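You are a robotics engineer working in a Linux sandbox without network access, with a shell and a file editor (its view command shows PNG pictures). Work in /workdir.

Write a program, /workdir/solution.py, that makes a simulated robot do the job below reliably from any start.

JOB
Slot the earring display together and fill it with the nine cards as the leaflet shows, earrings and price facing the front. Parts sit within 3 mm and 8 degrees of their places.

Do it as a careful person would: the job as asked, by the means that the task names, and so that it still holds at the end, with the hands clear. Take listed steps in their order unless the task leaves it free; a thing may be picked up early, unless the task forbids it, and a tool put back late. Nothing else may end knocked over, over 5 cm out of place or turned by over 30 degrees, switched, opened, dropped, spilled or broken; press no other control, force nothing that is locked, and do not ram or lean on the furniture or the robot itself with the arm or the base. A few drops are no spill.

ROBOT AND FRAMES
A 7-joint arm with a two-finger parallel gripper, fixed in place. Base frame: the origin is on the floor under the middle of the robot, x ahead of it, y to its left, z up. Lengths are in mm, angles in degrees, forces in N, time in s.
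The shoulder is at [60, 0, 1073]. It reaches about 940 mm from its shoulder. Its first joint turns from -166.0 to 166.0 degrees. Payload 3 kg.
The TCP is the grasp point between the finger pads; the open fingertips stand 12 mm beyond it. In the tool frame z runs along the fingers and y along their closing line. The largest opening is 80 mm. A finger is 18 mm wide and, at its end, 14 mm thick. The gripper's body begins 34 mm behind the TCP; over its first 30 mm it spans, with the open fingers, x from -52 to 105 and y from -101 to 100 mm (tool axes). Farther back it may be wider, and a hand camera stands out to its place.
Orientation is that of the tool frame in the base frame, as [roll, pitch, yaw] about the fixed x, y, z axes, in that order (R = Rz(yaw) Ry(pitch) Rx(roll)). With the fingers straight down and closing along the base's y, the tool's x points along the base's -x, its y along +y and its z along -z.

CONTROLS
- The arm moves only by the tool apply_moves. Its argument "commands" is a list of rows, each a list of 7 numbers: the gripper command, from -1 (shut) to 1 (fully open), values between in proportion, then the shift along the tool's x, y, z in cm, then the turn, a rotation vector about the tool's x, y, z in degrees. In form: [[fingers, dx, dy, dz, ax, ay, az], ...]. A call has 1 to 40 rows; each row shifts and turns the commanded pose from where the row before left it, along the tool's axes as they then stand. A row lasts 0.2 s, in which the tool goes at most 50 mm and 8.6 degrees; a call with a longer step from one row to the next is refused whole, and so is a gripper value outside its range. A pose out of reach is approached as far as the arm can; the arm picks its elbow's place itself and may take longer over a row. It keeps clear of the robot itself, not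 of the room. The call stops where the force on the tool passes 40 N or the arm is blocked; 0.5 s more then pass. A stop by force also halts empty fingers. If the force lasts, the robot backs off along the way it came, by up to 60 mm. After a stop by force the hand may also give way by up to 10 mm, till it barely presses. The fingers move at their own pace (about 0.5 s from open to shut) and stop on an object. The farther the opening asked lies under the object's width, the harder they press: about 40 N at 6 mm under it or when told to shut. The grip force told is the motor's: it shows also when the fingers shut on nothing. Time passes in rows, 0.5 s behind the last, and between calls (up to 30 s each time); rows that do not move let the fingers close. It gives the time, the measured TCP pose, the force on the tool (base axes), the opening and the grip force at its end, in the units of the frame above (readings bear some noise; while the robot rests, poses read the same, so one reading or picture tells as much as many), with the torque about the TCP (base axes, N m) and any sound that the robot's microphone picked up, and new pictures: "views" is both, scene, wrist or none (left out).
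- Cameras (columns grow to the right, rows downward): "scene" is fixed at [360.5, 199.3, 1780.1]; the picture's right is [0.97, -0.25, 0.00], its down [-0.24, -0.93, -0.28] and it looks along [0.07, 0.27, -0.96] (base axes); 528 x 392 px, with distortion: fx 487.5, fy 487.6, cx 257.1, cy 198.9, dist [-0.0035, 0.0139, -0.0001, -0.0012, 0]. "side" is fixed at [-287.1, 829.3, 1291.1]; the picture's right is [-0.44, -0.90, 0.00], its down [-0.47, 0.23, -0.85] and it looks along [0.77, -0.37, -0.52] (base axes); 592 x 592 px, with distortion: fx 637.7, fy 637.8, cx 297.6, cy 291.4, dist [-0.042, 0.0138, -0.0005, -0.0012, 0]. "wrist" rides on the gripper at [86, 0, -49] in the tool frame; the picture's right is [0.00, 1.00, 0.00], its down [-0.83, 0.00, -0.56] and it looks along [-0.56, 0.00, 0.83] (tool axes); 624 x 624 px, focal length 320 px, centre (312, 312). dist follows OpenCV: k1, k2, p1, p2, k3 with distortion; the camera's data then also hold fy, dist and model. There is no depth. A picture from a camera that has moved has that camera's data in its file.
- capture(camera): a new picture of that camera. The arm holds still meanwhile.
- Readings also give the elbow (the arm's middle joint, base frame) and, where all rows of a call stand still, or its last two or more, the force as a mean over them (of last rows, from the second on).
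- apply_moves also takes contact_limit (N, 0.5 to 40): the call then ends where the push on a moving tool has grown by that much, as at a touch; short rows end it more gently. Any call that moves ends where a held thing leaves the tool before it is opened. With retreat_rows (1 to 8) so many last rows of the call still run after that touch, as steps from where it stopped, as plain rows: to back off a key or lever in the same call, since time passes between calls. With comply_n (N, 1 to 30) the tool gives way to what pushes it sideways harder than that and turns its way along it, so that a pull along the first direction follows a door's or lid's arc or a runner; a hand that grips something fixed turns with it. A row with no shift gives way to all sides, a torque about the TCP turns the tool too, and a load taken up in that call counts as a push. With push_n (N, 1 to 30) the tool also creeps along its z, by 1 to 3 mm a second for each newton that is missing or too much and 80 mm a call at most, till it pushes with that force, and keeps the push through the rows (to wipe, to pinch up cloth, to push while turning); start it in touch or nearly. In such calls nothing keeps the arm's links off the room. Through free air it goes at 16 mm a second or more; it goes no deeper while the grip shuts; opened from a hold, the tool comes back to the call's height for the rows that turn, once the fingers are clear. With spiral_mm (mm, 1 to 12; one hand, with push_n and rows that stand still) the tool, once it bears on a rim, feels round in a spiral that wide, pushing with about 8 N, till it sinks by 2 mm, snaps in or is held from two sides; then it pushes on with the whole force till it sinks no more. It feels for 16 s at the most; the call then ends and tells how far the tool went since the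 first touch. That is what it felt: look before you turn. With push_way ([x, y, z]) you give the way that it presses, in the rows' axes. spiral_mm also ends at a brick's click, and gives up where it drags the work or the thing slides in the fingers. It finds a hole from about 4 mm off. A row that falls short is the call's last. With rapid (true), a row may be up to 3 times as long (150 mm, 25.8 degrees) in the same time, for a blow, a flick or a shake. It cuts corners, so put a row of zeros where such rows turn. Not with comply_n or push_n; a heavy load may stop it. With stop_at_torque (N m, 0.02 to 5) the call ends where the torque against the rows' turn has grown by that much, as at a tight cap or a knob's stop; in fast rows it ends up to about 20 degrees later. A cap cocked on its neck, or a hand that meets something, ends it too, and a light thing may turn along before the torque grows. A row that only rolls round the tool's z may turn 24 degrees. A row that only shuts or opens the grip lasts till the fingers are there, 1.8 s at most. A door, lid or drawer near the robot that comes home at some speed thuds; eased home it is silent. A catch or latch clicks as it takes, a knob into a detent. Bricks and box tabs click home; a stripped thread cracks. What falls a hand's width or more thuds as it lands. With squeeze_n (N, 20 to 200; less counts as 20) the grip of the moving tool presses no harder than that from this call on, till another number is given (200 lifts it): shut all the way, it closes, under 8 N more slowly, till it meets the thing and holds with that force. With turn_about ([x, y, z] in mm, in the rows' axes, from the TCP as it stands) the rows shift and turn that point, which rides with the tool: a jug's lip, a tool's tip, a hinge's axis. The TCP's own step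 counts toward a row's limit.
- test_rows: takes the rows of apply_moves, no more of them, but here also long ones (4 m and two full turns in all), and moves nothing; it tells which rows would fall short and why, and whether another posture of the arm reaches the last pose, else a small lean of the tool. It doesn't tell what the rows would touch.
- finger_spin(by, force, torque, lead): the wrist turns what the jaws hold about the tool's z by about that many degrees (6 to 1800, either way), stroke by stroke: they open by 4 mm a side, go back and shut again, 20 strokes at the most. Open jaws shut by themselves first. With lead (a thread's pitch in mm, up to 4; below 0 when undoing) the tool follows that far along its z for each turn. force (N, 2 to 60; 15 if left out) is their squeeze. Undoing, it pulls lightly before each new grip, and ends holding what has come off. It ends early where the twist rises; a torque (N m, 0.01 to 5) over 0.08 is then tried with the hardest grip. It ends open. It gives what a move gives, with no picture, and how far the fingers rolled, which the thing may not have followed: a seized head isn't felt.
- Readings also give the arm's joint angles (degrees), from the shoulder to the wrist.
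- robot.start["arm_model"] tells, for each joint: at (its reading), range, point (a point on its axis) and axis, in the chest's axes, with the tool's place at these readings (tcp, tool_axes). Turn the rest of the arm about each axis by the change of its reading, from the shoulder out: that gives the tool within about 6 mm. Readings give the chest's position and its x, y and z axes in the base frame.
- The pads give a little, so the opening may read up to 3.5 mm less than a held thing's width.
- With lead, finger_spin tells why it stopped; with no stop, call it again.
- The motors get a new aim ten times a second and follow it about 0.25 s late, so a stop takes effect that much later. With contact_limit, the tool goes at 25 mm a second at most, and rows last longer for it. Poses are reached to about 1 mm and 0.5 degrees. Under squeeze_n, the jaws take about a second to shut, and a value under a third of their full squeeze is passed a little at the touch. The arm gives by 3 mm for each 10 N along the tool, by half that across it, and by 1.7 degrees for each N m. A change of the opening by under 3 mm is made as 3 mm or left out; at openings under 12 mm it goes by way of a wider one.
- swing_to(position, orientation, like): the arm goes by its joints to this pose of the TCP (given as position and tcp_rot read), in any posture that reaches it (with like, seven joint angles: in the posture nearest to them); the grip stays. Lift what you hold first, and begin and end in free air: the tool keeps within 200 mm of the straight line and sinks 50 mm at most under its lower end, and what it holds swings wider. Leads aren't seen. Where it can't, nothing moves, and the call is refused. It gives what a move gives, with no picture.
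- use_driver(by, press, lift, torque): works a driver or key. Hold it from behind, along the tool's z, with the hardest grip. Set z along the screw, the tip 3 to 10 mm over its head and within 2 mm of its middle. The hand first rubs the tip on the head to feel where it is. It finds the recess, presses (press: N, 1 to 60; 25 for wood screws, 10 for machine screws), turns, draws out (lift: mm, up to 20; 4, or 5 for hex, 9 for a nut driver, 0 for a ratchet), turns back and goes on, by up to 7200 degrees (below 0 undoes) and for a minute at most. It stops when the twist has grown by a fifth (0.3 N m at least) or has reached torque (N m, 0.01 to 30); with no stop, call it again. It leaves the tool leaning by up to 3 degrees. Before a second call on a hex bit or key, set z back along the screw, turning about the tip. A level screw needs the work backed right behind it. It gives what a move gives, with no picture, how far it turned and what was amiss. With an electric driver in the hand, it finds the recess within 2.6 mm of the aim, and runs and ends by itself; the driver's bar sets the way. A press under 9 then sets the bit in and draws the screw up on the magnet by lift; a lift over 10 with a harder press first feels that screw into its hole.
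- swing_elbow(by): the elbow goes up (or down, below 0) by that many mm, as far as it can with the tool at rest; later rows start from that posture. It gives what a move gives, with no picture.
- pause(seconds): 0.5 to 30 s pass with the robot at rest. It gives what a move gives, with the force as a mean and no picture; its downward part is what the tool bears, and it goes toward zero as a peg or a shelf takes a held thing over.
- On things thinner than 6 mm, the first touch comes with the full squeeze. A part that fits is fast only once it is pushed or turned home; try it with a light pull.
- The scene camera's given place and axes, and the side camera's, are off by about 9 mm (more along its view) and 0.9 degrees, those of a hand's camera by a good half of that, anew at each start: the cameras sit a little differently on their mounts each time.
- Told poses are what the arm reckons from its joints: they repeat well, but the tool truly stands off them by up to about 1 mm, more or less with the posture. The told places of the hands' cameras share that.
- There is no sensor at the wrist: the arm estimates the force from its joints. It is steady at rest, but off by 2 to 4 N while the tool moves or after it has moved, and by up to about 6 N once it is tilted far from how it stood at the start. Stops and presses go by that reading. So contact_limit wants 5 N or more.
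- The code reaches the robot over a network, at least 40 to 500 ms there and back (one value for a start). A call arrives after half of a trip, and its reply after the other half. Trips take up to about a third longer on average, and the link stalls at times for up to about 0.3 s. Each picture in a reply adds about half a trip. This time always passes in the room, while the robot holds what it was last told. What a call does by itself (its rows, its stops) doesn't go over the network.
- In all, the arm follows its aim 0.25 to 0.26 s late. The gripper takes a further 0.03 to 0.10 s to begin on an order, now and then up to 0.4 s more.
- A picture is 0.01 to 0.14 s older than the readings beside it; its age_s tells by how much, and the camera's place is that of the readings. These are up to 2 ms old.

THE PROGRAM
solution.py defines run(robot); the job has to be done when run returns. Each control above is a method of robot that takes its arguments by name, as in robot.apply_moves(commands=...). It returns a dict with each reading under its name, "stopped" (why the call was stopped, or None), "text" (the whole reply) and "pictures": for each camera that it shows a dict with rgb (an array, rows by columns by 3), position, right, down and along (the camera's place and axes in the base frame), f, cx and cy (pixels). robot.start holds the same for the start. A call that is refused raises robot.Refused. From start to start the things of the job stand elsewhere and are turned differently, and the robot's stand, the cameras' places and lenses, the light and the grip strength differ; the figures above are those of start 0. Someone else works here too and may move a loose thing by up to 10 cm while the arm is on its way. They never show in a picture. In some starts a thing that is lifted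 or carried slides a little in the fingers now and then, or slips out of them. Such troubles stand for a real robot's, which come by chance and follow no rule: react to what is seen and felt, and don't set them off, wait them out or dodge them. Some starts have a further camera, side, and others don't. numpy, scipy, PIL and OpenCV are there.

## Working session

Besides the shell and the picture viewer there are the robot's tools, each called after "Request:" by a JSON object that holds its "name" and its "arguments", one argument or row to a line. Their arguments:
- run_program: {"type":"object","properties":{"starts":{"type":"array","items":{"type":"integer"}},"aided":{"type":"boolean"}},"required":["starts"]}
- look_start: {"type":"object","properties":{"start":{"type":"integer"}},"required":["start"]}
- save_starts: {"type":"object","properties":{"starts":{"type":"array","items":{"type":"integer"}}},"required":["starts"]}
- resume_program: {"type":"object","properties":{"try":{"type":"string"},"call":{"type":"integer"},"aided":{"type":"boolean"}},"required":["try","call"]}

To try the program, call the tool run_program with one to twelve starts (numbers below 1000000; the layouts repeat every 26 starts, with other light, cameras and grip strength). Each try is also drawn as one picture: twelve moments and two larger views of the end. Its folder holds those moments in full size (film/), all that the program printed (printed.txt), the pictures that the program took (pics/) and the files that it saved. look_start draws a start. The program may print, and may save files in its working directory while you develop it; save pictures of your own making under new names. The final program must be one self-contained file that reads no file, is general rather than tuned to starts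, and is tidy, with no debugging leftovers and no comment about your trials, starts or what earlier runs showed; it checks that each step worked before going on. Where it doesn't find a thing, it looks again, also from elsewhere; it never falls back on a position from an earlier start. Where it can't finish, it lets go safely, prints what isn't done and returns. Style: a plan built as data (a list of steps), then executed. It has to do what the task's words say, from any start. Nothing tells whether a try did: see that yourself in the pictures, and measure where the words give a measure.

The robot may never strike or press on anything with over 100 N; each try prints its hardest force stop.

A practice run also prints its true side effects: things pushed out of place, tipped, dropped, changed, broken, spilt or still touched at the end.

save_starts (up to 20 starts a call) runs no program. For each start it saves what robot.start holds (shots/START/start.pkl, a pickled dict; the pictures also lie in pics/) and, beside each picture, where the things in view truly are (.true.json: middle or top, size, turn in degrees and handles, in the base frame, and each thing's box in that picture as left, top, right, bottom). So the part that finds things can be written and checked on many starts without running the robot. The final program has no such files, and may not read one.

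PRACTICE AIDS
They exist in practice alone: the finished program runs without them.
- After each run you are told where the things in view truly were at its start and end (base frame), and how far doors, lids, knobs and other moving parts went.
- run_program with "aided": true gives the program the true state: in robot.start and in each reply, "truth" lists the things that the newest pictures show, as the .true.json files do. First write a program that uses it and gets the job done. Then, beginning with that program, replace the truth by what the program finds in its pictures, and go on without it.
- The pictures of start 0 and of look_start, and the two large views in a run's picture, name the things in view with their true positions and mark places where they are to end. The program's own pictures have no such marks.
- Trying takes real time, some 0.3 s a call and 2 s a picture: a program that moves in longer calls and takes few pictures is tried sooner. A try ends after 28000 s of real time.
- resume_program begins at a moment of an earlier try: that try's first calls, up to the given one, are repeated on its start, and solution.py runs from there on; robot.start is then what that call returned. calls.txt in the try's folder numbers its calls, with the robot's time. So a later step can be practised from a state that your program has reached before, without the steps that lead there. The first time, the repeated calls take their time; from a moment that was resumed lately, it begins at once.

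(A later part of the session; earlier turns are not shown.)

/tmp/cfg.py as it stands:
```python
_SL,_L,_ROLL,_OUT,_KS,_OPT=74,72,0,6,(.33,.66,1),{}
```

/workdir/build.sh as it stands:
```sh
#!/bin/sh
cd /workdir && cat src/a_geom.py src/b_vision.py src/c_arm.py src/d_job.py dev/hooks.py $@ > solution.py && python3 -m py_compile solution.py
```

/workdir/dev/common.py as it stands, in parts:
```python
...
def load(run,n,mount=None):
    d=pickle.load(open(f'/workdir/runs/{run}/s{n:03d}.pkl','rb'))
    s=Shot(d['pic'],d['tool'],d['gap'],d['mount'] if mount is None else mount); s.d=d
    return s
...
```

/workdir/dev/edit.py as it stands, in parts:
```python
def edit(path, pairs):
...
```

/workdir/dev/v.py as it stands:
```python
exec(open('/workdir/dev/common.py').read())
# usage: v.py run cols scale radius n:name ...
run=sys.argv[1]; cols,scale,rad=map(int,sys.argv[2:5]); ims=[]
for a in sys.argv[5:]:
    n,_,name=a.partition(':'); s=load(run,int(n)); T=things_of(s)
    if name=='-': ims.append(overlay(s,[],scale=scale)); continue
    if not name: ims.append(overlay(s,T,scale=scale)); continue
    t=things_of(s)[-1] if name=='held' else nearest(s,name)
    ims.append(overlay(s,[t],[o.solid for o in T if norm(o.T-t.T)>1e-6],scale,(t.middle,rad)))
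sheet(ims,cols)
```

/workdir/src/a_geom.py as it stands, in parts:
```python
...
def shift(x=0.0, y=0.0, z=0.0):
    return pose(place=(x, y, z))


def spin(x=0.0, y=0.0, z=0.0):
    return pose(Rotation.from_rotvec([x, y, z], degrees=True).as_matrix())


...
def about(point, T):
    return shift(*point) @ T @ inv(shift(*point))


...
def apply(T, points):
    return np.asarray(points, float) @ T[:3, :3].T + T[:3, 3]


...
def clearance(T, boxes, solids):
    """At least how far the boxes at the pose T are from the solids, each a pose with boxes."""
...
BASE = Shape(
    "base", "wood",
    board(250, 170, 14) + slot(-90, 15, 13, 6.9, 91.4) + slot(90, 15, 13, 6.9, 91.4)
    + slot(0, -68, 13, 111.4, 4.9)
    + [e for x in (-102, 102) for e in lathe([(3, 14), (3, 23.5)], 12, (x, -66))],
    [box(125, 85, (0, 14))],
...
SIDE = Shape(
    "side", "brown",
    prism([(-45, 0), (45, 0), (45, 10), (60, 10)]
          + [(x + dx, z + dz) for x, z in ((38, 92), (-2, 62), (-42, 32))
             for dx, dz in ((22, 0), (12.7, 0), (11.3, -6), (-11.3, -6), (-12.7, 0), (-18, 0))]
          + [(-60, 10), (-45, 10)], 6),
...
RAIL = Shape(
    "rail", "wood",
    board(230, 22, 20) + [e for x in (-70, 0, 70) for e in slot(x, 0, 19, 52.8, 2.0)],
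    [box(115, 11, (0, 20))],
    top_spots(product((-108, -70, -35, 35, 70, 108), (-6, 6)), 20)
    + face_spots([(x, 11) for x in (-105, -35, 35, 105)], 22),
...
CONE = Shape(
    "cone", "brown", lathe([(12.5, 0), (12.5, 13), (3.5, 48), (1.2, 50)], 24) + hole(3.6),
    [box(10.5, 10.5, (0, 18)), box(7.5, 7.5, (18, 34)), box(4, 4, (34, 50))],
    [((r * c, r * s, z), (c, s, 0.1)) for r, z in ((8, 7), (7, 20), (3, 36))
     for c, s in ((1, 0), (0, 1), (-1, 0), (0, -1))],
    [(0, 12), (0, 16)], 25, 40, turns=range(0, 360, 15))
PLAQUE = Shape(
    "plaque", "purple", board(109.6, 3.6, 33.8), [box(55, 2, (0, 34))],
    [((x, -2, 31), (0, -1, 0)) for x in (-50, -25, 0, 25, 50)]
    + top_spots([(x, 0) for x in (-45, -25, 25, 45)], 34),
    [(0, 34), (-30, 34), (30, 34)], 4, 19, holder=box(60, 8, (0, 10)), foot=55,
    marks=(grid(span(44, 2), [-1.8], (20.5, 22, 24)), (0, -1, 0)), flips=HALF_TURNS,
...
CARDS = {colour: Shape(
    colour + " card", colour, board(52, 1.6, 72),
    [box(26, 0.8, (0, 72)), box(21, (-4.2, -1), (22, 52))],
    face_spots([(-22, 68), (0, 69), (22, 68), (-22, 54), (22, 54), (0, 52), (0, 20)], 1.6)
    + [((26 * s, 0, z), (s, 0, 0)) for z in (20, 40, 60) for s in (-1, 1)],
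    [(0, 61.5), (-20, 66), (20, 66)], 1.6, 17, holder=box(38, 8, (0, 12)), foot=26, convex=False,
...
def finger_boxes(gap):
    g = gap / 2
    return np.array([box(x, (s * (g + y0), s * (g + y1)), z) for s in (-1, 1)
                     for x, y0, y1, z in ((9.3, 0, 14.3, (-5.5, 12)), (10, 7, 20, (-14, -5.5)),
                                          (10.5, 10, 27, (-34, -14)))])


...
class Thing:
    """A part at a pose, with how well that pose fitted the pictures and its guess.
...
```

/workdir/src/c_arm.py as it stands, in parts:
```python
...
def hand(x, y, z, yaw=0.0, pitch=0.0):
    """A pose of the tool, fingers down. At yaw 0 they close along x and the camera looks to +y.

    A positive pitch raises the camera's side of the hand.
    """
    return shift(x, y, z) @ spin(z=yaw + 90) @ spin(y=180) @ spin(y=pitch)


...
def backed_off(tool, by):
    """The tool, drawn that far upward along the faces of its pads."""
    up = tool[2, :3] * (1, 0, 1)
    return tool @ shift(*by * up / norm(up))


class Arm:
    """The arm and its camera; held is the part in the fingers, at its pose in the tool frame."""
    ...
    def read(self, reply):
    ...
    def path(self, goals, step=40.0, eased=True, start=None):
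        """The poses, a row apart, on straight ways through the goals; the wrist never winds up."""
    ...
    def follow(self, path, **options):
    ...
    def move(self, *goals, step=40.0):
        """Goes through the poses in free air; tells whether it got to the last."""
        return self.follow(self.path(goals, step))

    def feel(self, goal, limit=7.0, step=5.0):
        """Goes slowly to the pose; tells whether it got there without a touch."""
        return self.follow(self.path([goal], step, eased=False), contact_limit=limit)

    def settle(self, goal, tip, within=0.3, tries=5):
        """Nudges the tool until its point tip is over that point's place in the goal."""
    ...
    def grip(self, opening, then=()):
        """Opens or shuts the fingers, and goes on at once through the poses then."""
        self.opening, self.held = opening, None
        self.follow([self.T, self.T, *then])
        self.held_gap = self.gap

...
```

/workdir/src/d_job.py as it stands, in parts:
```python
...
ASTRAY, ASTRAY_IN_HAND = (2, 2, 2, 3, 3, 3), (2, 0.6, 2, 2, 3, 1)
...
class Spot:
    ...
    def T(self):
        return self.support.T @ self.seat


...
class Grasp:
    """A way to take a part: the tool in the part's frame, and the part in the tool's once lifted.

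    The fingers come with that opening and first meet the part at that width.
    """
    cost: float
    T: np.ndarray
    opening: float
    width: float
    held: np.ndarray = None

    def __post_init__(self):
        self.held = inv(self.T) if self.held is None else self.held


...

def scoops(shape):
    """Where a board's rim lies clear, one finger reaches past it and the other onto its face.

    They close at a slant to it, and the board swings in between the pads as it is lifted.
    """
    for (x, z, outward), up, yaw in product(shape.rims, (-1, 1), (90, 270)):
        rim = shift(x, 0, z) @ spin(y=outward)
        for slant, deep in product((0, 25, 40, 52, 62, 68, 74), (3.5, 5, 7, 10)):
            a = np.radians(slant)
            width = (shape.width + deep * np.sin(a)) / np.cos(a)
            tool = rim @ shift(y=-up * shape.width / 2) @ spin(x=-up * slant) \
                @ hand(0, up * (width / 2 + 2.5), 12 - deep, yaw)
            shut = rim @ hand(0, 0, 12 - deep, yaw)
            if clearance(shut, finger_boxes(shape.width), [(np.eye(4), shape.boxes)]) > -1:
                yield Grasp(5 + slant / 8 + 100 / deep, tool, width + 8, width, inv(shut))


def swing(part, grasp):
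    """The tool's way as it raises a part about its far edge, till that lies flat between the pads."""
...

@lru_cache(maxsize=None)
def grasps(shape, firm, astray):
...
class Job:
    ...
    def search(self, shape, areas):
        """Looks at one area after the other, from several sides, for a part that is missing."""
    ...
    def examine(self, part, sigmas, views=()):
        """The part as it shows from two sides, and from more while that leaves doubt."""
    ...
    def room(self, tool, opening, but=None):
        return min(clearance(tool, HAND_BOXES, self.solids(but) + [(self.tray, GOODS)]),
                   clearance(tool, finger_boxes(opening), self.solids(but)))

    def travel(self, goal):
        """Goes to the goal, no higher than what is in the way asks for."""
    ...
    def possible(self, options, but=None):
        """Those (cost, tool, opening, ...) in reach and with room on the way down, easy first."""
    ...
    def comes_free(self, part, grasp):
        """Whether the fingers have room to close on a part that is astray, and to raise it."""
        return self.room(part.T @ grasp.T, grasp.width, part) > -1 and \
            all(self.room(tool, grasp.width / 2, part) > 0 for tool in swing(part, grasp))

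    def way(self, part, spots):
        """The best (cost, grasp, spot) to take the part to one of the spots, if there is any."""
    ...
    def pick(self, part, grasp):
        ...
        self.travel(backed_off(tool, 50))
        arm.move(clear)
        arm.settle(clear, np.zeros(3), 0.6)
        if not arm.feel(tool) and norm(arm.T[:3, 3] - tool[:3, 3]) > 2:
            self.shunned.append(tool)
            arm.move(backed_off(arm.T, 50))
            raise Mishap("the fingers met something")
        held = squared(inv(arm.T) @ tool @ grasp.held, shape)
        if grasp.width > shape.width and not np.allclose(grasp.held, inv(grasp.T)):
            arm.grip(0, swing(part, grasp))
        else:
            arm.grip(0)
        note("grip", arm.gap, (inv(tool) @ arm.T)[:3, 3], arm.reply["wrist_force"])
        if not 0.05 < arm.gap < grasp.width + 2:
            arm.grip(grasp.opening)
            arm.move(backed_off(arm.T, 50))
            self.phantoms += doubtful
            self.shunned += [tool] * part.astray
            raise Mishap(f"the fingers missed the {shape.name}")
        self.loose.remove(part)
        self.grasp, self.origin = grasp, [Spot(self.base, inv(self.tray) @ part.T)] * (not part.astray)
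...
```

```bash
cd /workdir && python3 dev/v.py 027_start0 2 2 170 397:- 398:- && python3 -c "
from PIL import Image
im=Image.open('/workdir/v1.png'); im.resize((1400,700)).save('/workdir/v1.png')"; python3 - <<'E'
import json,glob
f=sorted(glob.glob('/workdir/shots/*/pics/*.true.json')+glob.glob('/workdir/shots/*/*.true.json'))[0]
d=json.load(open(f)); d=d if isinstance(d,list) else d.get('things',d)
print(f); 
for t in d: print(t['name'],t.get('size'),t.get('centre') or t.get('top'))
E
```

```text
/workdir/shots/0/pics/000_scene.true.json
stepped side [6.0, 120.0, 92.0] [289.0, 720.0, 805.0]
stepped side [6.0, 120.0, 92.0] [320.0, 752.0, 805.0]
slotted rail [230.0, 22.0, 20.0] [192.0, 619.0, 769.0]
pink display card [52.0, 5.0, 72.0] [582.0, 343.0, 795.0]
teal display card [52.0, 5.0, 72.0] [636.0, 289.0, 795.0]
black display card [52.0, 5.0, 72.0] [689.0, 236.0, 795.0]
slotted rail [230.0, 22.0, 20.0] [223.0, 651.0, 769.0]
teal display card [52.0, 5.0, 72.0] [671.0, 325.0, 795.0]
black display card [52.0, 5.0, 72.0] [725.0, 271.0, 795.0]
pink display card [52.0, 5.0, 72.0] [618.0, 378.0, 795.0]
slotted rail [230.0, 22.0, 20.0] [255.0, 682.0, 769.0]
black display card [52.0, 5.0, 72.0] [760.0, 307.0, 795.0]
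pink display card [52.0, 5.0, 72.0] [653.0, 414.0, 795.0]
teal display card [52.0, 5.0, 72.0] [707.0, 360.0, 795.0]
price plaque [110.0, 4.0, 34.0] [603.0, 257.0, 776.0]
ring cone [25.0, 25.0, 50.0] [448.0, 322.0, 784.0]
```

View /workdir/v1.png

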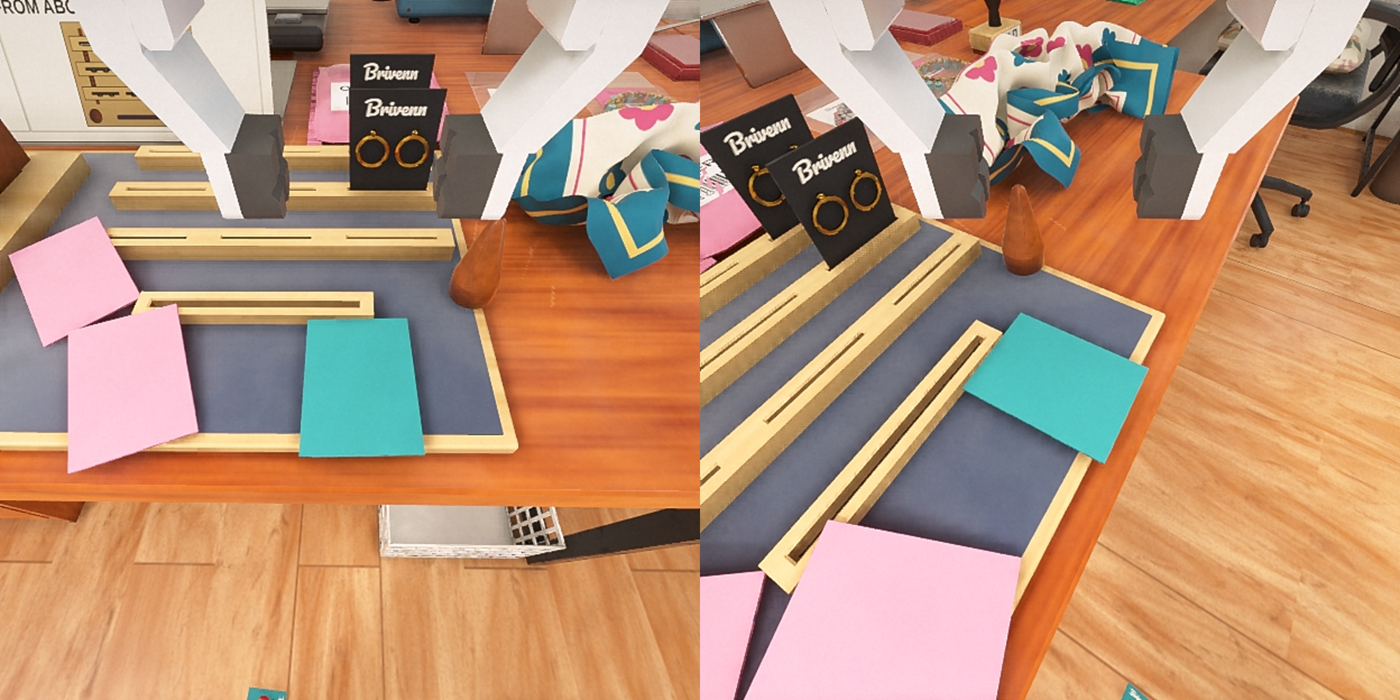

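```bash
cd /workdir && cat > /tmp/x3.py <<'E'

def run(robot):
    arm=Arm(robot); T=arm.T; arm.opening=0
    tray=np.array(_TRAY); B=inv(tray)
    def p(tag): print(tag,apply(B,arm.T[:3,3]).round(1),(np.array(arm.reply['wrist_force'])@tray[:3,:3]).round(1),(arm.stopped or '')[:70])
    def card():
        r=robot.capture(camera='wrist'); print('   card',[(t['tilt'],apply(B,t['centre']).round(1)) for t in r['truth'] if 'card' in t['name'] and norm(t['centre']-T[:3,3])<60])
    def rel(x=0,y=0,z=0): return tray@shift(x,y,z)@B
    p('start'); card()
    for k in range(1,7):
        arm.follow(arm.path([rel(0,-3*k,-0.8)@T],2.0,False)); p('drag')
        if arm.stopped: break
    card()
    arm.move(rel(z=20)@arm.T); card()
    x0=apply(B,T[:3,3])
    for y in (-110,-126,-134,-140,-150):
        G=rel(380-x0[0],y-x0[1],0)@T
        arm.move(rel(z=15)@G); arm.feel(rel(z=-25)@G,6.0,2.0); p('probe'); arm.move(rel(z=15)@G)
E
python3 - <<'E'
import pickle
d=pickle.load(open('/workdir/runs/027_start0/s399.pkl','rb'))
open('/tmp/cfg.py','w').write('_TRAY=%r\n'%d['state']['tray'].tolist())
E
./build.sh /tmp/x3.py /tmp/cfg.py
```

```text
(no output)
```

Request:
{"name": "resume_program", "arguments": {
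  "try": "027_start0",
  "call": 1013,
  "aided": true
}}

```text
start 0: the program ran to its end; ended at 2653 s after 23 calls; force stops 1, the hardest at 40 N; side effects: ed card01 on the floor; picture: runs/030_start0/film.png
truly, at the start (base frame, mm): stepped side middle [289.0, 720.0, 805.0], turned -135.0 degrees; stepped side middle [320.0, 752.0, 805.0], turned -135.0 degrees; slotted rail middle [192.0, 619.0, 769.0], turned -44.0 degrees; pink display card middle [582.0, 343.0, 795.0], turned -45.0 degrees; teal display card middle [636.0, 289.0, 795.0], turned -45.0 degrees; black display card middle [689.0, 236.0, 795.0], turned -45.0 degrees; slotted rail middle [223.0, 651.0, 769.0], turned -46.0 degrees; teal display card middle [671.0, 325.0, 795.0], turned -45.0 degrees; black display card middle [725.0, 271.0, 795.0], turned -45.0 degrees; pink display card middle [618.0, 378.0, 795.0], turned -45.0 degrees; slotted rail middle [255.0, 682.0, 769.0], turned -45.0 degrees; black display card middle [760.0, 307.0, 795.0], turned -45.0 degrees; pink display card middle [653.0, 414.0, 795.0], turned -45.0 degrees; teal display card middle [707.0, 360.0, 795.0], turned -45.0 degrees; price plaque middle [603.0, 257.0, 776.0], turned -45.0 degrees; ring cone middle [448.0, 322.0, 784.0], turned 126.0 degrees
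truly, at the end (base frame, mm): stepped side middle [397.0, 566.0, 809.0], turned -45.0 degrees; stepped side middle [525.0, 440.0, 809.0], turned -45.0 degrees; slotted rail middle [432.0, 473.0, 794.0], turned -45.0 degrees; pink display card middle [545.0, 347.0, 765.0], turned -9.0 degrees; teal display card middle [316.0, 117.0, 3.0], turned -139.0 degrees; black display card middle [479.0, 420.0, 830.0], turned -45.0 degrees; slotted rail middle [460.0, 501.0, 824.0], turned -45.0 degrees; teal display card middle [429.0, 470.0, 830.0], turned -45.0 degrees; black display card middle [727.0, 273.0, 795.0], turned -45.0 degrees; pink display card middle [379.0, 519.0, 830.0], turned -45.0 degrees; slotted rail middle [256.0, 683.0, 769.0], turned -45.0 degrees; black display card middle [762.0, 308.0, 795.0], turned -45.0 degrees; pink display card middle [537.0, 263.0, 763.0], turned -24.0 degrees; teal display card middle [609.0, 183.0, 762.0], turned -43.0 degrees; price plaque middle [402.0, 444.0, 780.0], turned -45.0 degrees; ring cone middle [450.0, 323.0, 784.0], turned 126.0 degrees
start [ 330.1 -100.6   17.7] [0.1 0.3 1.9] stopped in row 8: the force on the tool changed by as much as was aske
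   card [(90, array([ 331.1, -100.6,    3.1]))]
drag [ 330.1 -102.2   17.6] [0.1 2.3 3.4] 
drag [ 330.4 -107.    17.7] [-0.6  2.8  2.4] 
drag [ 329.5 -109.5   17.7] [-2.5  3.8  5.1] 
drag [ 330.  -110.7   17.9] [-0.4  1.4  0.1] stopped in row 2: the force on the tool passed its limit at 40 N (the 
   card [(90, array([ 331. , -107.6,    3.1]))]
   card [(90, array([ 331. , -107.6,    3.1]))]
probe [ 380.5 -109.8   12.6] [-0.7  0.9  0.7] stopped in row 13: the force on the tool changed by as much as was ask
probe [ 380.6 -126.1   12.7] [-1.1 -0.1  1.9] stopped in row 13: the force on the tool changed by as much as was ask
probe [ 380.6 -133.5   12.7] [-1.  -1.4  1.5] stopped in row 14: the force on the tool changed by as much as was ask
probe [ 380.1 -139.6   12.7] [-1.1  0.8  0.5] stopped in row 13: the force on the tool changed by as much as was ask
probe [ 380.4 -149.5    3.6] [0.  0.7 0.8] stopped in row 18: the force on the tool changed by as much as was ask
```

```bash
cd /workdir && cp -r src src_v7 && python3 - <<'E'
exec(open('dev/edit.py').read())
edit('src/d_job.py',[
('''    The fingers come with that opening and first meet the part at that width.
    """''','''    The fingers come with that opening and first meet the part at that width. As they close, the
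    tool goes on through the poses of the swing.
    """'''),
('''    held: np.ndarray = None

''','''    held: np.ndarray = None
    swing: tuple = ()

'''),
(('def scoops(shape):','@lru_cache'),'''def scoop(shape, rim, up, yaw, slant, deep):
    """One finger reaches past a board's rim and the other onto its face, at a slant to it.

    As they close, the board is raised about its far edge till it lies flat between the pads.
    """
    hinge = 0, 0, apply(inv(rim), shape.corners)[:, 2].min()

    def gap(angle):
        return (shape.width + deep * np.sin(np.radians(angle))) / np.cos(np.radians(angle))

    def tool(raised):
        left = slant * (1 - raised)
        return rim @ about(hinge, spin(x=-up * slant * raised)) \\
            @ shift(0, -up * shape.width / 2, raised * slant / 12) @ spin(x=-up * left) \\
            @ hand(0, up * (gap(left) / 2 + 2.5 * (1 - raised)), 12 - deep, yaw)

    return Grasp(5 + slant / 8 + 100 / deep, tool(0), gap(slant) + 8, gap(slant),
                 inv(rim @ hand(0, 0, 12 - deep, yaw)),
                 (tool(0) @ shift(z=0.3), *map(tool, (1 / 3, 2 / 3, 1))))


def scoops(shape):
    rims = [shift(x, 0, z) @ spin(y=outward) for x, z, outward in shape.rims]
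    ways = (scoop(shape, *how) for how in
            product(rims, (-1, 1), (90, 270), (0, 25, 40, 52, 62, 68, 74), (3.5, 5, 7, 10)))
    return [way for way in ways if clearance(inv(way.held), finger_boxes(shape.width),
                                             [(np.eye(4), shape.boxes)]) > -1]


'''),
('''            all(self.room(tool, grasp.width / 2, part) > 0 for tool in swing(part, grasp))''',
 '''            all(self.room(part.T @ T, grasp.width / 2, part) > 0 for T in grasp.swing[1:])'''),
('''        if grasp.width > shape.width and not np.allclose(grasp.held, inv(grasp.T)):
            arm.grip(0, swing(part, grasp))
        else:
            arm.grip(0)
''','''        arm.grip(0, [part.T @ T for T in grasp.swing])
'''),
])
edit('src/c_arm.py',[
('''        """Opens or shuts the fingers, and goes on at once through the poses then."""''','''        """Opens or shuts the fingers, at rest or on the way through the poses then."""'''),
('self.follow([self.T, self.T, *then])','self.follow([self.T, *(then or [self.T])])')])
E
cat > dev/x_load.py <<'E'

# ======== take up a saved state (practice only)
def load_job(robot,path):
    d=_pk.load(open(path,'rb')); st=d['state']; SH={s.name:s for s in (BASE,SIDE,RAIL,CONE,PLAQUE,*CARDS.values())}
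    j=Job(robot); j.arm.mount=d['mount']
    j.placed={k:Thing(SH[n],T) for k,(n,T) in st['placed'].items()}; j.base=j.placed['base']
    j.loose=[Thing(SH[n],T,*r,quality=1.0) for n,T,*r in st['loose']]; j.emptied=[Thing(SH[n],T,True) for n,T in st['emptied']]
    return j
E
cat > /tmp/rig.py <<'E'

def run(robot):
    job=load_job(robot,'/workdir/runs/027_start0/s113.pkl'); arm=job.arm; B=inv(job.tray)
    part=next(t for t in job.loose if t.astray); shape=part.shape; job.loose.remove(part)
    arm.move(shift(z=60)@arm.T)
    def truth():
        r=robot.capture(camera='wrist'); return min((t for t in r['truth'] if shape.name.split()[0] in t['name'] and 'card' in t['name']),key=lambda t:norm(t['centre']-arm.T[:3,3]),default=None)
    for n,(slant,deep,touch,face) in enumerate(_TRIALS):
        arm.opening=40
        seen=job.examine(part,np.multiply(ASTRAY,2))
        if seen.quality<0.85:
            job.search(shape,[apply(B,part.middle)[:2]]); 
            if not job.loose[-1].astray: print('lost'); return
            seen=job.loose.pop()
        part=seen; up=int(np.sign(part.T[2,1]))
        ways=[scoop(shape,shift(x,0,72),up,yaw,slant,deep) for x in (3,-3,10,-10,19,-19) for yaw in (90,270)]
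        opts=sorted(job.possible([(0,part.T@g.T,g.opening,g) for g in ways],part),key=lambda o:o[0])
        tag=f'{n} sl{slant} d{deep} touch{touch} at{apply(B,part.middle).round()} n{(B@part.T)[:3,1].round(1)}'
        if not opts: print(tag,'no way'); continue
        g=opts[0][3]; tool=part.T@g.T; arm.opening=g.opening; job.grasp=g
        job.travel(backed_off(tool,50)); clear=backed_off(tool,15); arm.move(clear); arm.settle(clear,np.zeros(3),0.6); arm.feel(tool)
        off=np.eye(4)
        if touch:
            arm.feel(shift(z=-touch)@tool,5.0,1.0); off=shift(z=arm.T[2,3]-tool[2,3])
        t0=arm.reply['t']; arm.grip(0,[off@part.T@T for T in g.swing]); stop=arm.stopped; gap=arm.gap; dt=arm.reply['t']-t0
        arm.move(shift(z=25)@arm.T,step=10); t=truth(); c=apply(inv(arm.T),t['centre'])
        print(tag,'x%.0f dz%.1f'%(inv(g.held)[0,3],off[2,3]),'gap',gap,arm.gap,'depth %.1f'%(48-c[2]),'dx %.1f'%(c[0]-apply(g.held,shape.middle)[0]),'%.1fs'%dt,(stop or '')[30:75],flush=True)
        if arm.gap<0.05:
            arm.grip(40); continue
        held=shift(z=c[2]-apply(g.held,shape.middle)[2])@g.held; arm.held=Thing(shape,held,astray=True); arm.held_gap=0
        turn=spin(x=20)@spin(z=180*face); T=job.tray@shift(*_FOOT)@turn
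        job.travel(shift(z=15)@T@inv(held)); arm.feel(shift(z=-6)@T@inv(held),step=3.0); arm.grip(40); arm.move(shift(z=40)@arm.T)
        part=Thing(shape,job.tray@shift(*_FOOT)@shift(z=2)@spin(x=90)@spin(z=180*face),astray=True)
E
cat > /tmp/cfg.py <<'E'
_FOOT=(270,-6,12)
_TRIALS=[(74,d,t,f) for f in (0,1) for d in (5,7) for t in (0,4,0,4)]
E
./build.sh dev/x_load.py /tmp/rig.py /tmp/cfg.py; grep -n 'c34[0-5]\]' runs/027_start0/log.txt | cut -c1-150
```

```text
180:[s114 c341] look (256.3 -15.7 12.6) (0.2 -0.1 0.1) 0.97
181:[s114 c345]    reply: in row 4: the held thing left the tool; the commanded pose is  gap 0.00 F (0.2 0.5 0.7)
182:[s114 c345] grip 0.00 (0.5 -55.8 -53.1) (0.2 0.5 0.7)
```

Request:
{"name": "resume_program", "arguments": {
  "try": "027_start0",
  "call": 343,
  "aided": true
}}

```text
start 0: the program ran to its end; ended at 969 s after 97 calls; force stops 0; side effects: none; picture: runs/031_start0/film.png
truly, at the start (base frame, mm): stepped side middle [289.0, 720.0, 805.0], turned -135.0 degrees; stepped side middle [320.0, 752.0, 805.0], turned -135.0 degrees; slotted rail middle [192.0, 619.0, 769.0], turned -44.0 degrees; pink display card middle [582.0, 343.0, 795.0], turned -45.0 degrees; teal display card middle [636.0, 289.0, 795.0], turned -45.0 degrees; black display card middle [689.0, 236.0, 795.0], turned -45.0 degrees; slotted rail middle [223.0, 651.0, 769.0], turned -46.0 degrees; teal display card middle [671.0, 325.0, 795.0], turned -45.0 degrees; black display card middle [725.0, 271.0, 795.0], turned -45.0 degrees; pink display card middle [618.0, 378.0, 795.0], turned -45.0 degrees; slotted rail middle [255.0, 682.0, 769.0], turned -45.0 degrees; black display card middle [760.0, 307.0, 795.0], turned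 -45.0 degrees; pink display card middle [653.0, 414.0, 795.0], turned -45.0 degrees; teal display card middle [707.0, 360.0, 795.0], turned -45.0 degrees; price plaque middle [603.0, 257.0, 776.0], turned -45.0 degrees; ring cone middle [448.0, 322.0, 784.0], turned 126.0 degrees
truly, at the end (base frame, mm): stepped side middle [396.0, 565.0, 809.0], turned -45.0 degrees; stepped side middle [522.0, 437.0, 809.0], turned -45.0 degrees; slotted rail middle [430.0, 471.0, 794.0], turned -45.0 degrees; pink display card middle [521.0, 340.0, 766.0], turned 5.0 degrees; teal display card middle [530.0, 348.0, 771.0], turned 20.0 degrees; black display card middle [592.0, 272.0, 770.0], turned -45.0 degrees; slotted rail middle [458.0, 500.0, 824.0], turned -45.0 degrees; teal display card middle [427.0, 468.0, 830.0], turned -45.0 degrees; black display card middle [723.0, 269.0, 795.0], turned -45.0 degrees; pink display card middle [377.0, 518.0, 830.0], turned -45.0 degrees; slotted rail middle [255.0, 682.0, 769.0], turned -45.0 degrees; black display card middle [758.0, 304.0, 795.0], turned -45.0 degrees; pink display card middle [652.0, 412.0, 795.0], turned -45.0 degrees; teal display card middle [705.0, 358.0, 795.0], turned -45.0 degrees; price plaque middle [399.0, 442.0, 780.0], turned -45.0 degrees; ring cone middle [446.0, 321.0, 784.0], turned 126.0 degrees
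0 sl74 d5 touch0 at[158. -54.   8.] n[ 0.2 -0.   1. ] no way
1 sl74 d5 touch4 at[158. -54.   9.] n[ 0.2 -0.   1. ] no way
2 sl74 d5 touch0 at[158. -54.   9.] n[ 0.2 -0.   1. ] no way
3 sl74 d5 touch4 at[158. -54.   9.] n[ 0.2 -0.   1. ] no way
4 sl74 d7 touch0 at[158. -54.   9.] n[ 0.2 -0.   1. ] no way
5 sl74 d7 touch4 at[158. -54.   9.] n[ 0.2 -0.   1. ] no way
6 sl74 d7 touch0 at[158. -54.   9.] n[ 0.2 -0.   1. ] no way
7 sl74 d7 touch4 at[158. -54.   8.] n[0.2 0.  1. ] no way
8 sl74 d5 touch0 at[158. -54.   8.] n[0.2 0.  1. ] no way
9 sl74 d5 touch4 at[158. -54.   9.] n[0.2 0.  1. ] no way
10 sl74 d5 touch0 at[158. -54.   8.] n[ 0.2 -0.   1. ] no way
11 sl74 d5 touch4 at[158. -54.   8.] n[0.2 0.  1. ] no way
12 sl74 d7 touch0 at[158. -54.   9.] n[0.2 0.  1. ] no way
13 sl74 d7 touch4 at[158. -54.   9.] n[ 0.2 -0.   1. ] no way
14 sl74 d7 touch0 at[158. -54.   9.] n[ 0.2 -0.   1. ] no way
15 sl74 d7 touch4 at[158. -54.   9.] n[ 0.2 -0.   1. ] no way
```

```bash
cd /workdir && sed -i "s/for t in job.loose if t.astray); shape/for t in job.loose if t.astray and 'black' in t.shape.name); shape/" /tmp/rig.py && ./build.sh dev/x_load.py /tmp/rig.py /tmp/cfg.py
```

```text
(no output)
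```

Request:
{"name": "resume_program", "arguments": {
  "try": "027_start0",
  "call": 343,
  "aided": true
}}

```text
start 0: the program ran to its end; ended at 999 s after 114 calls; force stops 0; side effects: none; picture: runs/032_start0/film.png
truly, at the start (base frame, mm): stepped side middle [289.0, 720.0, 805.0], turned -135.0 degrees; stepped side middle [320.0, 752.0, 805.0], turned -135.0 degrees; slotted rail middle [192.0, 619.0, 769.0], turned -44.0 degrees; pink display card middle [582.0, 343.0, 795.0], turned -45.0 degrees; teal display card middle [636.0, 289.0, 795.0], turned -45.0 degrees; black display card middle [689.0, 236.0, 795.0], turned -45.0 degrees; slotted rail middle [223.0, 651.0, 769.0], turned -46.0 degrees; teal display card middle [671.0, 325.0, 795.0], turned -45.0 degrees; black display card middle [725.0, 271.0, 795.0], turned -45.0 degrees; pink display card middle [618.0, 378.0, 795.0], turned -45.0 degrees; slotted rail middle [255.0, 682.0, 769.0], turned -45.0 degrees; black display card middle [760.0, 307.0, 795.0], turned -45.0 degrees; pink display card middle [653.0, 414.0, 795.0], turned -45.0 degrees; teal display card middle [707.0, 360.0, 795.0], turned -45.0 degrees; price plaque middle [603.0, 257.0, 776.0], turned -45.0 degrees; ring cone middle [448.0, 322.0, 784.0], turned 126.0 degrees
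truly, at the end (base frame, mm): stepped side middle [396.0, 565.0, 809.0], turned -45.0 degrees; stepped side middle [523.0, 438.0, 809.0], turned -45.0 degrees; slotted rail middle [430.0, 472.0, 794.0], turned -45.0 degrees; pink display card middle [522.0, 341.0, 766.0], turned 5.0 degrees; teal display card middle [530.0, 348.0, 771.0], turned 21.0 degrees; black display card middle [607.0, 289.0, 768.0], turned -42.0 degrees; slotted rail middle [458.0, 500.0, 824.0], turned -45.0 degrees; teal display card middle [427.0, 469.0, 830.0], turned -45.0 degrees; black display card middle [723.0, 270.0, 795.0], turned -45.0 degrees; pink display card middle [377.0, 519.0, 830.0], turned -45.0 degrees; slotted rail middle [255.0, 682.0, 769.0], turned -45.0 degrees; black display card middle [759.0, 305.0, 795.0], turned -45.0 degrees; pink display card middle [652.0, 412.0, 795.0], turned -45.0 degrees; teal display card middle [705.0, 359.0, 795.0], turned -45.0 degrees; price plaque middle [400.0, 443.0, 780.0], turned -45.0 degrees; ring cone middle [447.0, 322.0, 784.0], turned 126.0 degrees
0 sl74 d5 touch0 at[256. -52.  13.] n[-0. -0.  1.] x19 dz0.0 gap 0.0 0.0 depth -54.2 dx 0.3 1.3s 
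1 sl74 d5 touch4 at[255. -49.  12.] n[-0.  0.  1.] x19 dz-1.1 gap 0.0 0.0 depth -58.9 dx 0.0 1.4s 
2 sl74 d5 touch0 at[254. -29.  11.] n[ 0.  -0.1  1. ] no way
3 sl74 d5 touch4 at[254. -29.  11.] n[-0.  -0.1  1. ] no way
4 sl74 d7 touch0 at[254. -29.  11.] n[-0.  -0.1  1. ] no way
5 sl74 d7 touch4 at[254. -29.  11.] n[-0.  -0.1  1. ] no way
6 sl74 d7 touch0 at[254. -29.  11.] n[-0.  -0.1  1. ] no way
7 sl74 d7 touch4 at[254. -29.  11.] n[-0.  -0.1  1. ] no way
8 sl74 d5 touch0 at[254. -29.  11.] n[-0.  -0.1  1. ] no way
9 sl74 d5 touch4 at[254. -29.  11.] n[ 0.  -0.1  1. ] no way
10 sl74 d5 touch0 at[254. -29.  11.] n[-0.  -0.1  1. ] no way
11 sl74 d5 touch4 at[254. -29.  11.] n[-0.  -0.1  1. ] no way
12 sl74 d7 touch0 at[254. -29.  11.] n[-0.  -0.1  1. ] no way
13 sl74 d7 touch4 at[254. -29.  11.] n[ 0.  -0.1  1. ] no way
14 sl74 d7 touch0 at[254. -29.  11.] n[-0.  -0.1  1. ] no way
15 sl74 d7 touch4 at[254. -29.  11.] n[-0.  -0.1  1. ] no way
```

```bash
cd /workdir && for r in 027_start0 027_start32; do grep -E ' grip ' runs/$r/log.txt | sed -E 's/.*c([0-9]+)\] grip ([0-9.]+).*/\1 \2/' | while read c g; do a=$(grep -E "^c$((c-1)) " runs/$r/replies.txt | cut -d' ' -f3); b=$(grep -E "^c$c " runs/$r/replies.txt | cut -d' ' -f3); echo -n "c$c gap$g dt$(python3 -c "print(round($b-$a,1))"); "; done; echo; done; grep -E 'finger_gap: 0.0' runs/032_start0/replies.txt | head -1 | sed -E 's/joint angles.*chest axes: [^|]*//' | cut -c1-600; sed -E 's/joint angles.*chest axes: [^|]*//' runs/028_start0/replies.txt | cut -c1-600; cat runs/028_start0/calls.txt | tail -4
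```

```text
c27 gap6.00 dt1.0; c54 gap6.00 dt1.0; c81 gap21.60 dt0.9; c105 gap21.60 dt1.0; c128 gap3.00 dt1.0; c158 gap0.70 dt0.9; c201 gap0.70 dt0.9; c231 gap1.50 dt0.9; c275 gap0.70 dt0.9; c300 gap1.50 dt0.8; c345 gap0.00 dt6.1; c390 gap1.10 dt6.1; c427 gap1.50 dt0.9; c475 gap0.30 dt6.2; c780 gap0.80 dt0.9; c834 gap0.00 dt1.7; c877 gap0.60 dt6.2; c946 gap0.60 dt6.1; c978 gap0.00 dt6.1; c1042 gap0.00 dt6.1; c1085 gap0.80 dt6.1; c1126 gap0.70 dt1.0; c1173 gap0.60 dt1.5; 
c25 gap6.00 dt1.0; c54 gap6.00 dt1.0; c85 gap21.70 dt1.0; c109 gap21.70 dt1.0; c138 gap3.20 dt1.0; c168 gap0.90 dt1.0; c225 gap0.90 dt1.0; c252 gap0.90 dt1.0; c300 gap0.40 dt6.2; c333 gap0.90 dt0.9; c379 gap0.80 dt6.3; c431 gap0.90 dt1.0; c473 gap0.90 dt1.0; c520 gap0.00 dt1.6; c696 gap0.00 dt6.6; c1133 gap0.90 dt1.0; c1196 gap0.80 dt1.6; c1235 gap0.90 dt1.0; c1299 gap0.90 dt1.0; 
c12 t: 786.0 | position: [613.2, 268.1, 854.6] | tcp_rot: [-164.0, -0.1, -45.4] | wrist_force: [0.2, 0.4, -1.6] | ft_torque: [-0.21, 0.02, -0.01] | finger_gap: 0.0 | grasp_force: 31.2 | 
c1 t: 764.3 | position: [587.1, 242.4, 780.8] | tcp_rot: [-163.6, -0.1, -45.4] | wrist_force: [-0.9, -0.1, 0.6] | ft_torque: [-0.06, 0.0, 0.1] | finger_gap: 31.0 | grasp_force: 0.1 | 
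c2 t: 770.7 | position: [614.5, 268.6, 872.4] | tcp_rot: [-163.6, -0.1, -45.4] | wrist_force: [-0.7, 1.9, -0.7] | ft_torque: [-0.3, -0.09, 0.01] | finger_gap: 0.6 | grasp_force: 39.9 | 
342 763.1 s apply_moves
343 764.3 s apply_moves
344 770.7 s apply_moves
345 770.7 s capture
```

```bash
cd /workdir && python3 - <<'E'
exec(open('dev/edit.py').read())
edit('src/d_job.py',[
("(tool(0) @ shift(z=0.3), *map(tool, (1 / 3, 2 / 3, 1))))","tuple(map(tool, (1 / 3, 2 / 3, 1))))"),
("for T in grasp.swing[1:])","for T in grasp.swing)"),
('''As they close, the
    tool goes on through the poses of the swing.''','''Once they press,
    the tool goes on through the poses of the swing.'''),
])
edit('src/c_arm.py',[
('''Opens or shuts the fingers, at rest or on the way through the poses then.''','''Opens or shuts the fingers, and goes on at once through the poses then.'''),
('self.follow([self.T, *(then or [self.T])])','self.follow([self.T, self.T, *then])')])
s=open('/tmp/rig.py').read()
s=s.replace("        if not opts: print(tag,'no way'); continue\n","""        if not opts:
            print(tag,'no way'); job.loose.append(part)
            part=min((t for t in job.loose if t.racked and 'card' in t.shape.name),key=lambda t:apply(B,t.middle)[1],default=None)
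            return
""")
open('/tmp/rig.py','w').write(s)
E
./build.sh dev/x_load.py /tmp/rig.py /tmp/cfg.py
```

```text
(no output)
```

Request:
{"name": "resume_program", "arguments": {
  "try": "027_start0",
  "call": 343,
  "aided": true
}}

```text
start 0: the program ran to its end; ended at 900 s after 56 calls; force stops 1, the hardest at 40 N; side effects: none; picture: runs/033_start0/film.png
truly, at the start (base frame, mm): stepped side middle [289.0, 720.0, 805.0], turned -135.0 degrees; stepped side middle [320.0, 752.0, 805.0], turned -135.0 degrees; slotted rail middle [192.0, 619.0, 769.0], turned -44.0 degrees; pink display card middle [582.0, 343.0, 795.0], turned -45.0 degrees; teal display card middle [636.0, 289.0, 795.0], turned -45.0 degrees; black display card middle [689.0, 236.0, 795.0], turned -45.0 degrees; slotted rail middle [223.0, 651.0, 769.0], turned -46.0 degrees; teal display card middle [671.0, 325.0, 795.0], turned -45.0 degrees; black display card middle [725.0, 271.0, 795.0], turned -45.0 degrees; pink display card middle [618.0, 378.0, 795.0], turned -45.0 degrees; slotted rail middle [255.0, 682.0, 769.0], turned -45.0 degrees; black display card middle [760.0, 307.0, 795.0], turned -45.0 degrees; pink display card middle [653.0, 414.0, 795.0], turned -45.0 degrees; teal display card middle [707.0, 360.0, 795.0], turned -45.0 degrees; price plaque middle [603.0, 257.0, 776.0], turned -45.0 degrees; ring cone middle [448.0, 322.0, 784.0], turned 126.0 degrees
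truly, at the end (base frame, mm): stepped side middle [396.0, 565.0, 809.0], turned -45.0 degrees; stepped side middle [523.0, 437.0, 809.0], turned -45.0 degrees; slotted rail middle [430.0, 471.0, 794.0], turned -45.0 degrees; pink display card middle [521.0, 341.0, 766.0], turned 5.0 degrees; teal display card middle [530.0, 348.0, 771.0], turned 20.0 degrees; black display card middle [624.0, 285.0, 802.0], turned -44.0 degrees; slotted rail middle [458.0, 500.0, 824.0], turned -45.0 degrees; teal display card middle [427.0, 468.0, 830.0], turned -45.0 degrees; black display card middle [723.0, 269.0, 795.0], turned -45.0 degrees; pink display card middle [377.0, 518.0, 830.0], turned -45.0 degrees; slotted rail middle [255.0, 682.0, 769.0], turned -45.0 degrees; black display card middle [758.0, 305.0, 795.0], turned -45.0 degrees; pink display card middle [652.0, 412.0, 795.0], turned -45.0 degrees; teal display card middle [705.0, 358.0, 795.0], turned -45.0 degrees; price plaque middle [399.0, 443.0, 780.0], turned -45.0 degrees; ring cone middle [447.0, 321.0, 784.0], turned 126.0 degrees
0 sl74 d5 touch0 at[256. -52.  13.] n[-0. -0.  1.] x19 dz0.0 gap 0.0 0.0 depth -57.5 dx -3.8 1.6s 
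1 sl74 d5 touch4 at[252. -37.  12.] n[-0.  0.  1.] x19 dz-1.3 gap 0.4 0.4 depth 6.8 dx 0.2 6.1s 
2 sl74 d5 touch0 at[270. -18.  43.] n[0.  0.9 0.3] no way
```

```bash
cd /workdir && cat > /tmp/cfg.py <<'E'
_FOOT=(312,-6,12)
_TRIALS=[(74,d,4,f) for f in (0,1) for d in (5,7,3.5,5,7,3.5)]
E
./build.sh dev/x_load.py /tmp/rig.py /tmp/cfg.py
```

```text
(no output)
```

Request:
{"name": "resume_program", "arguments": {
  "try": "027_start0",
  "call": 343,
  "aided": true
}}

```text
start 0: the program ran to its end; ended at 803 s after 21 calls; force stops 1, the hardest at 50 N; side effects: none; picture: runs/034_start0/film.png
truly, at the start (base frame, mm): stepped side middle [289.0, 720.0, 805.0], turned -135.0 degrees; stepped side middle [320.0, 752.0, 805.0], turned -135.0 degrees; slotted rail middle [192.0, 619.0, 769.0], turned -44.0 degrees; pink display card middle [582.0, 343.0, 795.0], turned -45.0 degrees; teal display card middle [636.0, 289.0, 795.0], turned -45.0 degrees; black display card middle [689.0, 236.0, 795.0], turned -45.0 degrees; slotted rail middle [223.0, 651.0, 769.0], turned -46.0 degrees; teal display card middle [671.0, 325.0, 795.0], turned -45.0 degrees; black display card middle [725.0, 271.0, 795.0], turned -45.0 degrees; pink display card middle [618.0, 378.0, 795.0], turned -45.0 degrees; slotted rail middle [255.0, 682.0, 769.0], turned -45.0 degrees; black display card middle [760.0, 307.0, 795.0], turned -45.0 degrees; pink display card middle [653.0, 414.0, 795.0], turned -45.0 degrees; teal display card middle [707.0, 360.0, 795.0], turned -45.0 degrees; price plaque middle [603.0, 257.0, 776.0], turned -45.0 degrees; ring cone middle [448.0, 322.0, 784.0], turned 126.0 degrees
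truly, at the end (base frame, mm): stepped side middle [397.0, 566.0, 809.0], turned -45.0 degrees; stepped side middle [525.0, 439.0, 809.0], turned -45.0 degrees; slotted rail middle [431.0, 473.0, 794.0], turned -45.0 degrees; pink display card middle [524.0, 342.0, 766.0], turned 6.0 degrees; teal display card middle [532.0, 350.0, 771.0], turned 21.0 degrees; black display card middle [597.0, 275.0, 770.0], turned -44.0 degrees; slotted rail middle [459.0, 501.0, 824.0], turned -45.0 degrees; teal display card middle [428.0, 470.0, 830.0], turned -45.0 degrees; black display card middle [730.0, 278.0, 795.0], turned -45.0 degrees; pink display card middle [378.0, 519.0, 830.0], turned -45.0 degrees; slotted rail middle [256.0, 683.0, 769.0], turned -45.0 degrees; black display card middle [765.0, 313.0, 795.0], turned -45.0 degrees; pink display card middle [654.0, 415.0, 795.0], turned -45.0 degrees; teal display card middle [711.0, 366.0, 795.0], turned -45.0 degrees; price plaque middle [402.0, 444.0, 780.0], turned -45.0 degrees; ring cone middle [449.0, 323.0, 784.0], turned 126.0 degrees
0 sl74 d5 touch4 at[256. -52.  12.] n[-0. -0.  1.] x19 dz-1.3 gap 25.7 0.0 depth 3.3 dx 2.3 1.2s  the tool passed its limit at 50 N (the readi
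1 sl74 d7 touch4 at[257. -46.  12.] n[-0. -0.  1.] no way
```

```bash
cd /workdir && cat > /tmp/x3.py <<'E'

def run(robot):
    job=load_job(robot,'/workdir/runs/027_start0/s399.pkl'); arm=job.arm; tray=job.tray; B=inv(tray); arm.opening=0
    def card():
        r=robot.capture(camera='wrist'); t=min((t for t in r['truth'] if 'teal' in t['name']),key=lambda t:norm(t['centre']-arm.T[:3,3])); return apply(B,t['centre']),t['yaw'] if 'yaw' in t else 0
    arm.move(shift(z=20)@arm.T)
    for gap,yaw,pitch,press,step in _V:
        arm.grip(gap); c,a=card(); out=[]
        T=tray@hand(c[0],c[1],17+9.3*abs(np.sin(np.radians(pitch))),yaw,pitch); arm.move(shift(z=10)@T); arm.feel(shift(z=-6)@T,5.0,2.0); T=shift(z=-press)@arm.T
        goals=[tray@shift(x-c[0],y-c[1],0)@B@T for x,y in ((350,-108),(300,-108),(330,-106))]; F=[]
        for G in goals:
            for _ in range(6):
                arm.follow(arm.path([G],step,False)); F.append(arm.reply['wrist_force'][2])
                if not arm.stopped: break
                out.append(arm.stopped.split('limit at ')[-1][:4]+'@%.0f'%apply(B,arm.T[:3,3])[0])
        arm.move(shift(z=20)@arm.T); c2,a2=card()
        print(gap,yaw,pitch,press,step,'stops',out,'Fz',np.round(F,0)[:5],'end',c2.round(1),round(a2-a),flush=True)
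E
echo "_V=[(0,-90,0,0,2),(0,-90,0,0,8),(20,-90,0,0,4),(20,-90,0,0.8,4),(0,-90,15,0,4),(20,-90,15,0.5,4),(20,-90,0,-0.3,4)]" > /tmp/cfg.py
./build.sh dev/x_load.py /tmp/x3.py /tmp/cfg.py
```

```text
(no output)
```

Request:
{"name": "resume_program", "arguments": {
  "try": "027_start0",
  "call": 1013,
  "aided": true
}}

```text
start 0: the program ran to its end; ended at 2712 s after 64 calls; force stops 0; side effects: ed card01 on the floor; picture: runs/035_start0/film.png
truly, at the start (base frame, mm): stepped side middle [289.0, 720.0, 805.0], turned -135.0 degrees; stepped side middle [320.0, 752.0, 805.0], turned -135.0 degrees; slotted rail middle [192.0, 619.0, 769.0], turned -44.0 degrees; pink display card middle [582.0, 343.0, 795.0], turned -45.0 degrees; teal display card middle [636.0, 289.0, 795.0], turned -45.0 degrees; black display card middle [689.0, 236.0, 795.0], turned -45.0 degrees; slotted rail middle [223.0, 651.0, 769.0], turned -46.0 degrees; teal display card middle [671.0, 325.0, 795.0], turned -45.0 degrees; black display card middle [725.0, 271.0, 795.0], turned -45.0 degrees; pink display card middle [618.0, 378.0, 795.0], turned -45.0 degrees; slotted rail middle [255.0, 682.0, 769.0], turned -45.0 degrees; black display card middle [760.0, 307.0, 795.0], turned -45.0 degrees; pink display card middle [653.0, 414.0, 795.0], turned -45.0 degrees; teal display card middle [707.0, 360.0, 795.0], turned -45.0 degrees; price plaque middle [603.0, 257.0, 776.0], turned -45.0 degrees; ring cone middle [448.0, 322.0, 784.0], turned 126.0 degrees
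truly, at the end (base frame, mm): stepped side middle [397.0, 566.0, 809.0], turned -45.0 degrees; stepped side middle [525.0, 440.0, 809.0], turned -45.0 degrees; slotted rail middle [432.0, 473.0, 794.0], turned -45.0 degrees; pink display card middle [545.0, 347.0, 765.0], turned -9.0 degrees; teal display card middle [316.0, 117.0, 3.0], turned -139.0 degrees; black display card middle [479.0, 420.0, 830.0], turned -45.0 degrees; slotted rail middle [460.0, 501.0, 824.0], turned -45.0 degrees; teal display card middle [429.0, 470.0, 830.0], turned -45.0 degrees; black display card middle [727.0, 273.0, 795.0], turned -45.0 degrees; pink display card middle [379.0, 519.0, 830.0], turned -45.0 degrees; slotted rail middle [256.0, 683.0, 769.0], turned -45.0 degrees; black display card middle [762.0, 308.0, 795.0], turned -45.0 degrees; pink display card middle [537.0, 263.0, 763.0], turned -24.0 degrees; teal display card middle [613.0, 188.0, 762.0], turned -48.0 degrees; price plaque middle [402.0, 444.0, 780.0], turned -45.0 degrees; ring cone middle [450.0, 323.0, 784.0], turned 126.0 degrees
0 -90 0 0 2 stops [] Fz [-0. -0. -2.] end [ 328.2 -100.5    3.1] 0
0 -90 0 0 8 stops [] Fz [-1.  0. -0.] end [ 329.6 -100.5    3.1] 0
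20 -90 0 0 4 stops [] Fz [-0. -1.  2.] end [ 328.9 -101.3    3.1] -2
20 -90 0 0.8 4 stops [] Fz [2. 4. 7.] end [ 324.7 -101.2    3.1] -1
0 -90 15 0 4 stops [] Fz [1. 0. 3.] end [ 336.7 -100.6    3.1] 1
20 -90 15 0.5 4 stops [] Fz [3. 1. 0.] end [ 330.3 -101.3    3.1] 1
20 -90 0 -0.3 4 stops [] Fz [-0.  0.  0.] end [ 330.3 -101.3    3.1] -3
```

```bash
cd /workdir && python3 - <<'E'
s=open('/tmp/x3.py').read()
s=s.replace("for x,y in ((350,-108),(300,-108),(330,-106))]","for x,y in ((350,-101),(320,-116),(330,-101))]")
s=s.replace("        arm.move(shift(z=20)@arm.T); c2","            out.append(str((card()[0]-apply(B,arm.T[:3,3]))[:2].round(1)))\n        arm.move(shift(z=20)@arm.T); c2")
open('/tmp/x3.py','w').write(s)
E
echo "_V=[(0,-90,0,0,4),(20,-90,0,0.8,4),(20,-90,0,2,4),(0,-90,0,2,4),(20,0,0,1.2,4),(0,-90,15,1.2,4),(20,-90,15,1.2,10)]" > /tmp/cfg.py
./build.sh dev/x_load.py /tmp/x3.py /tmp/cfg.py
```

```text
(no output)
```

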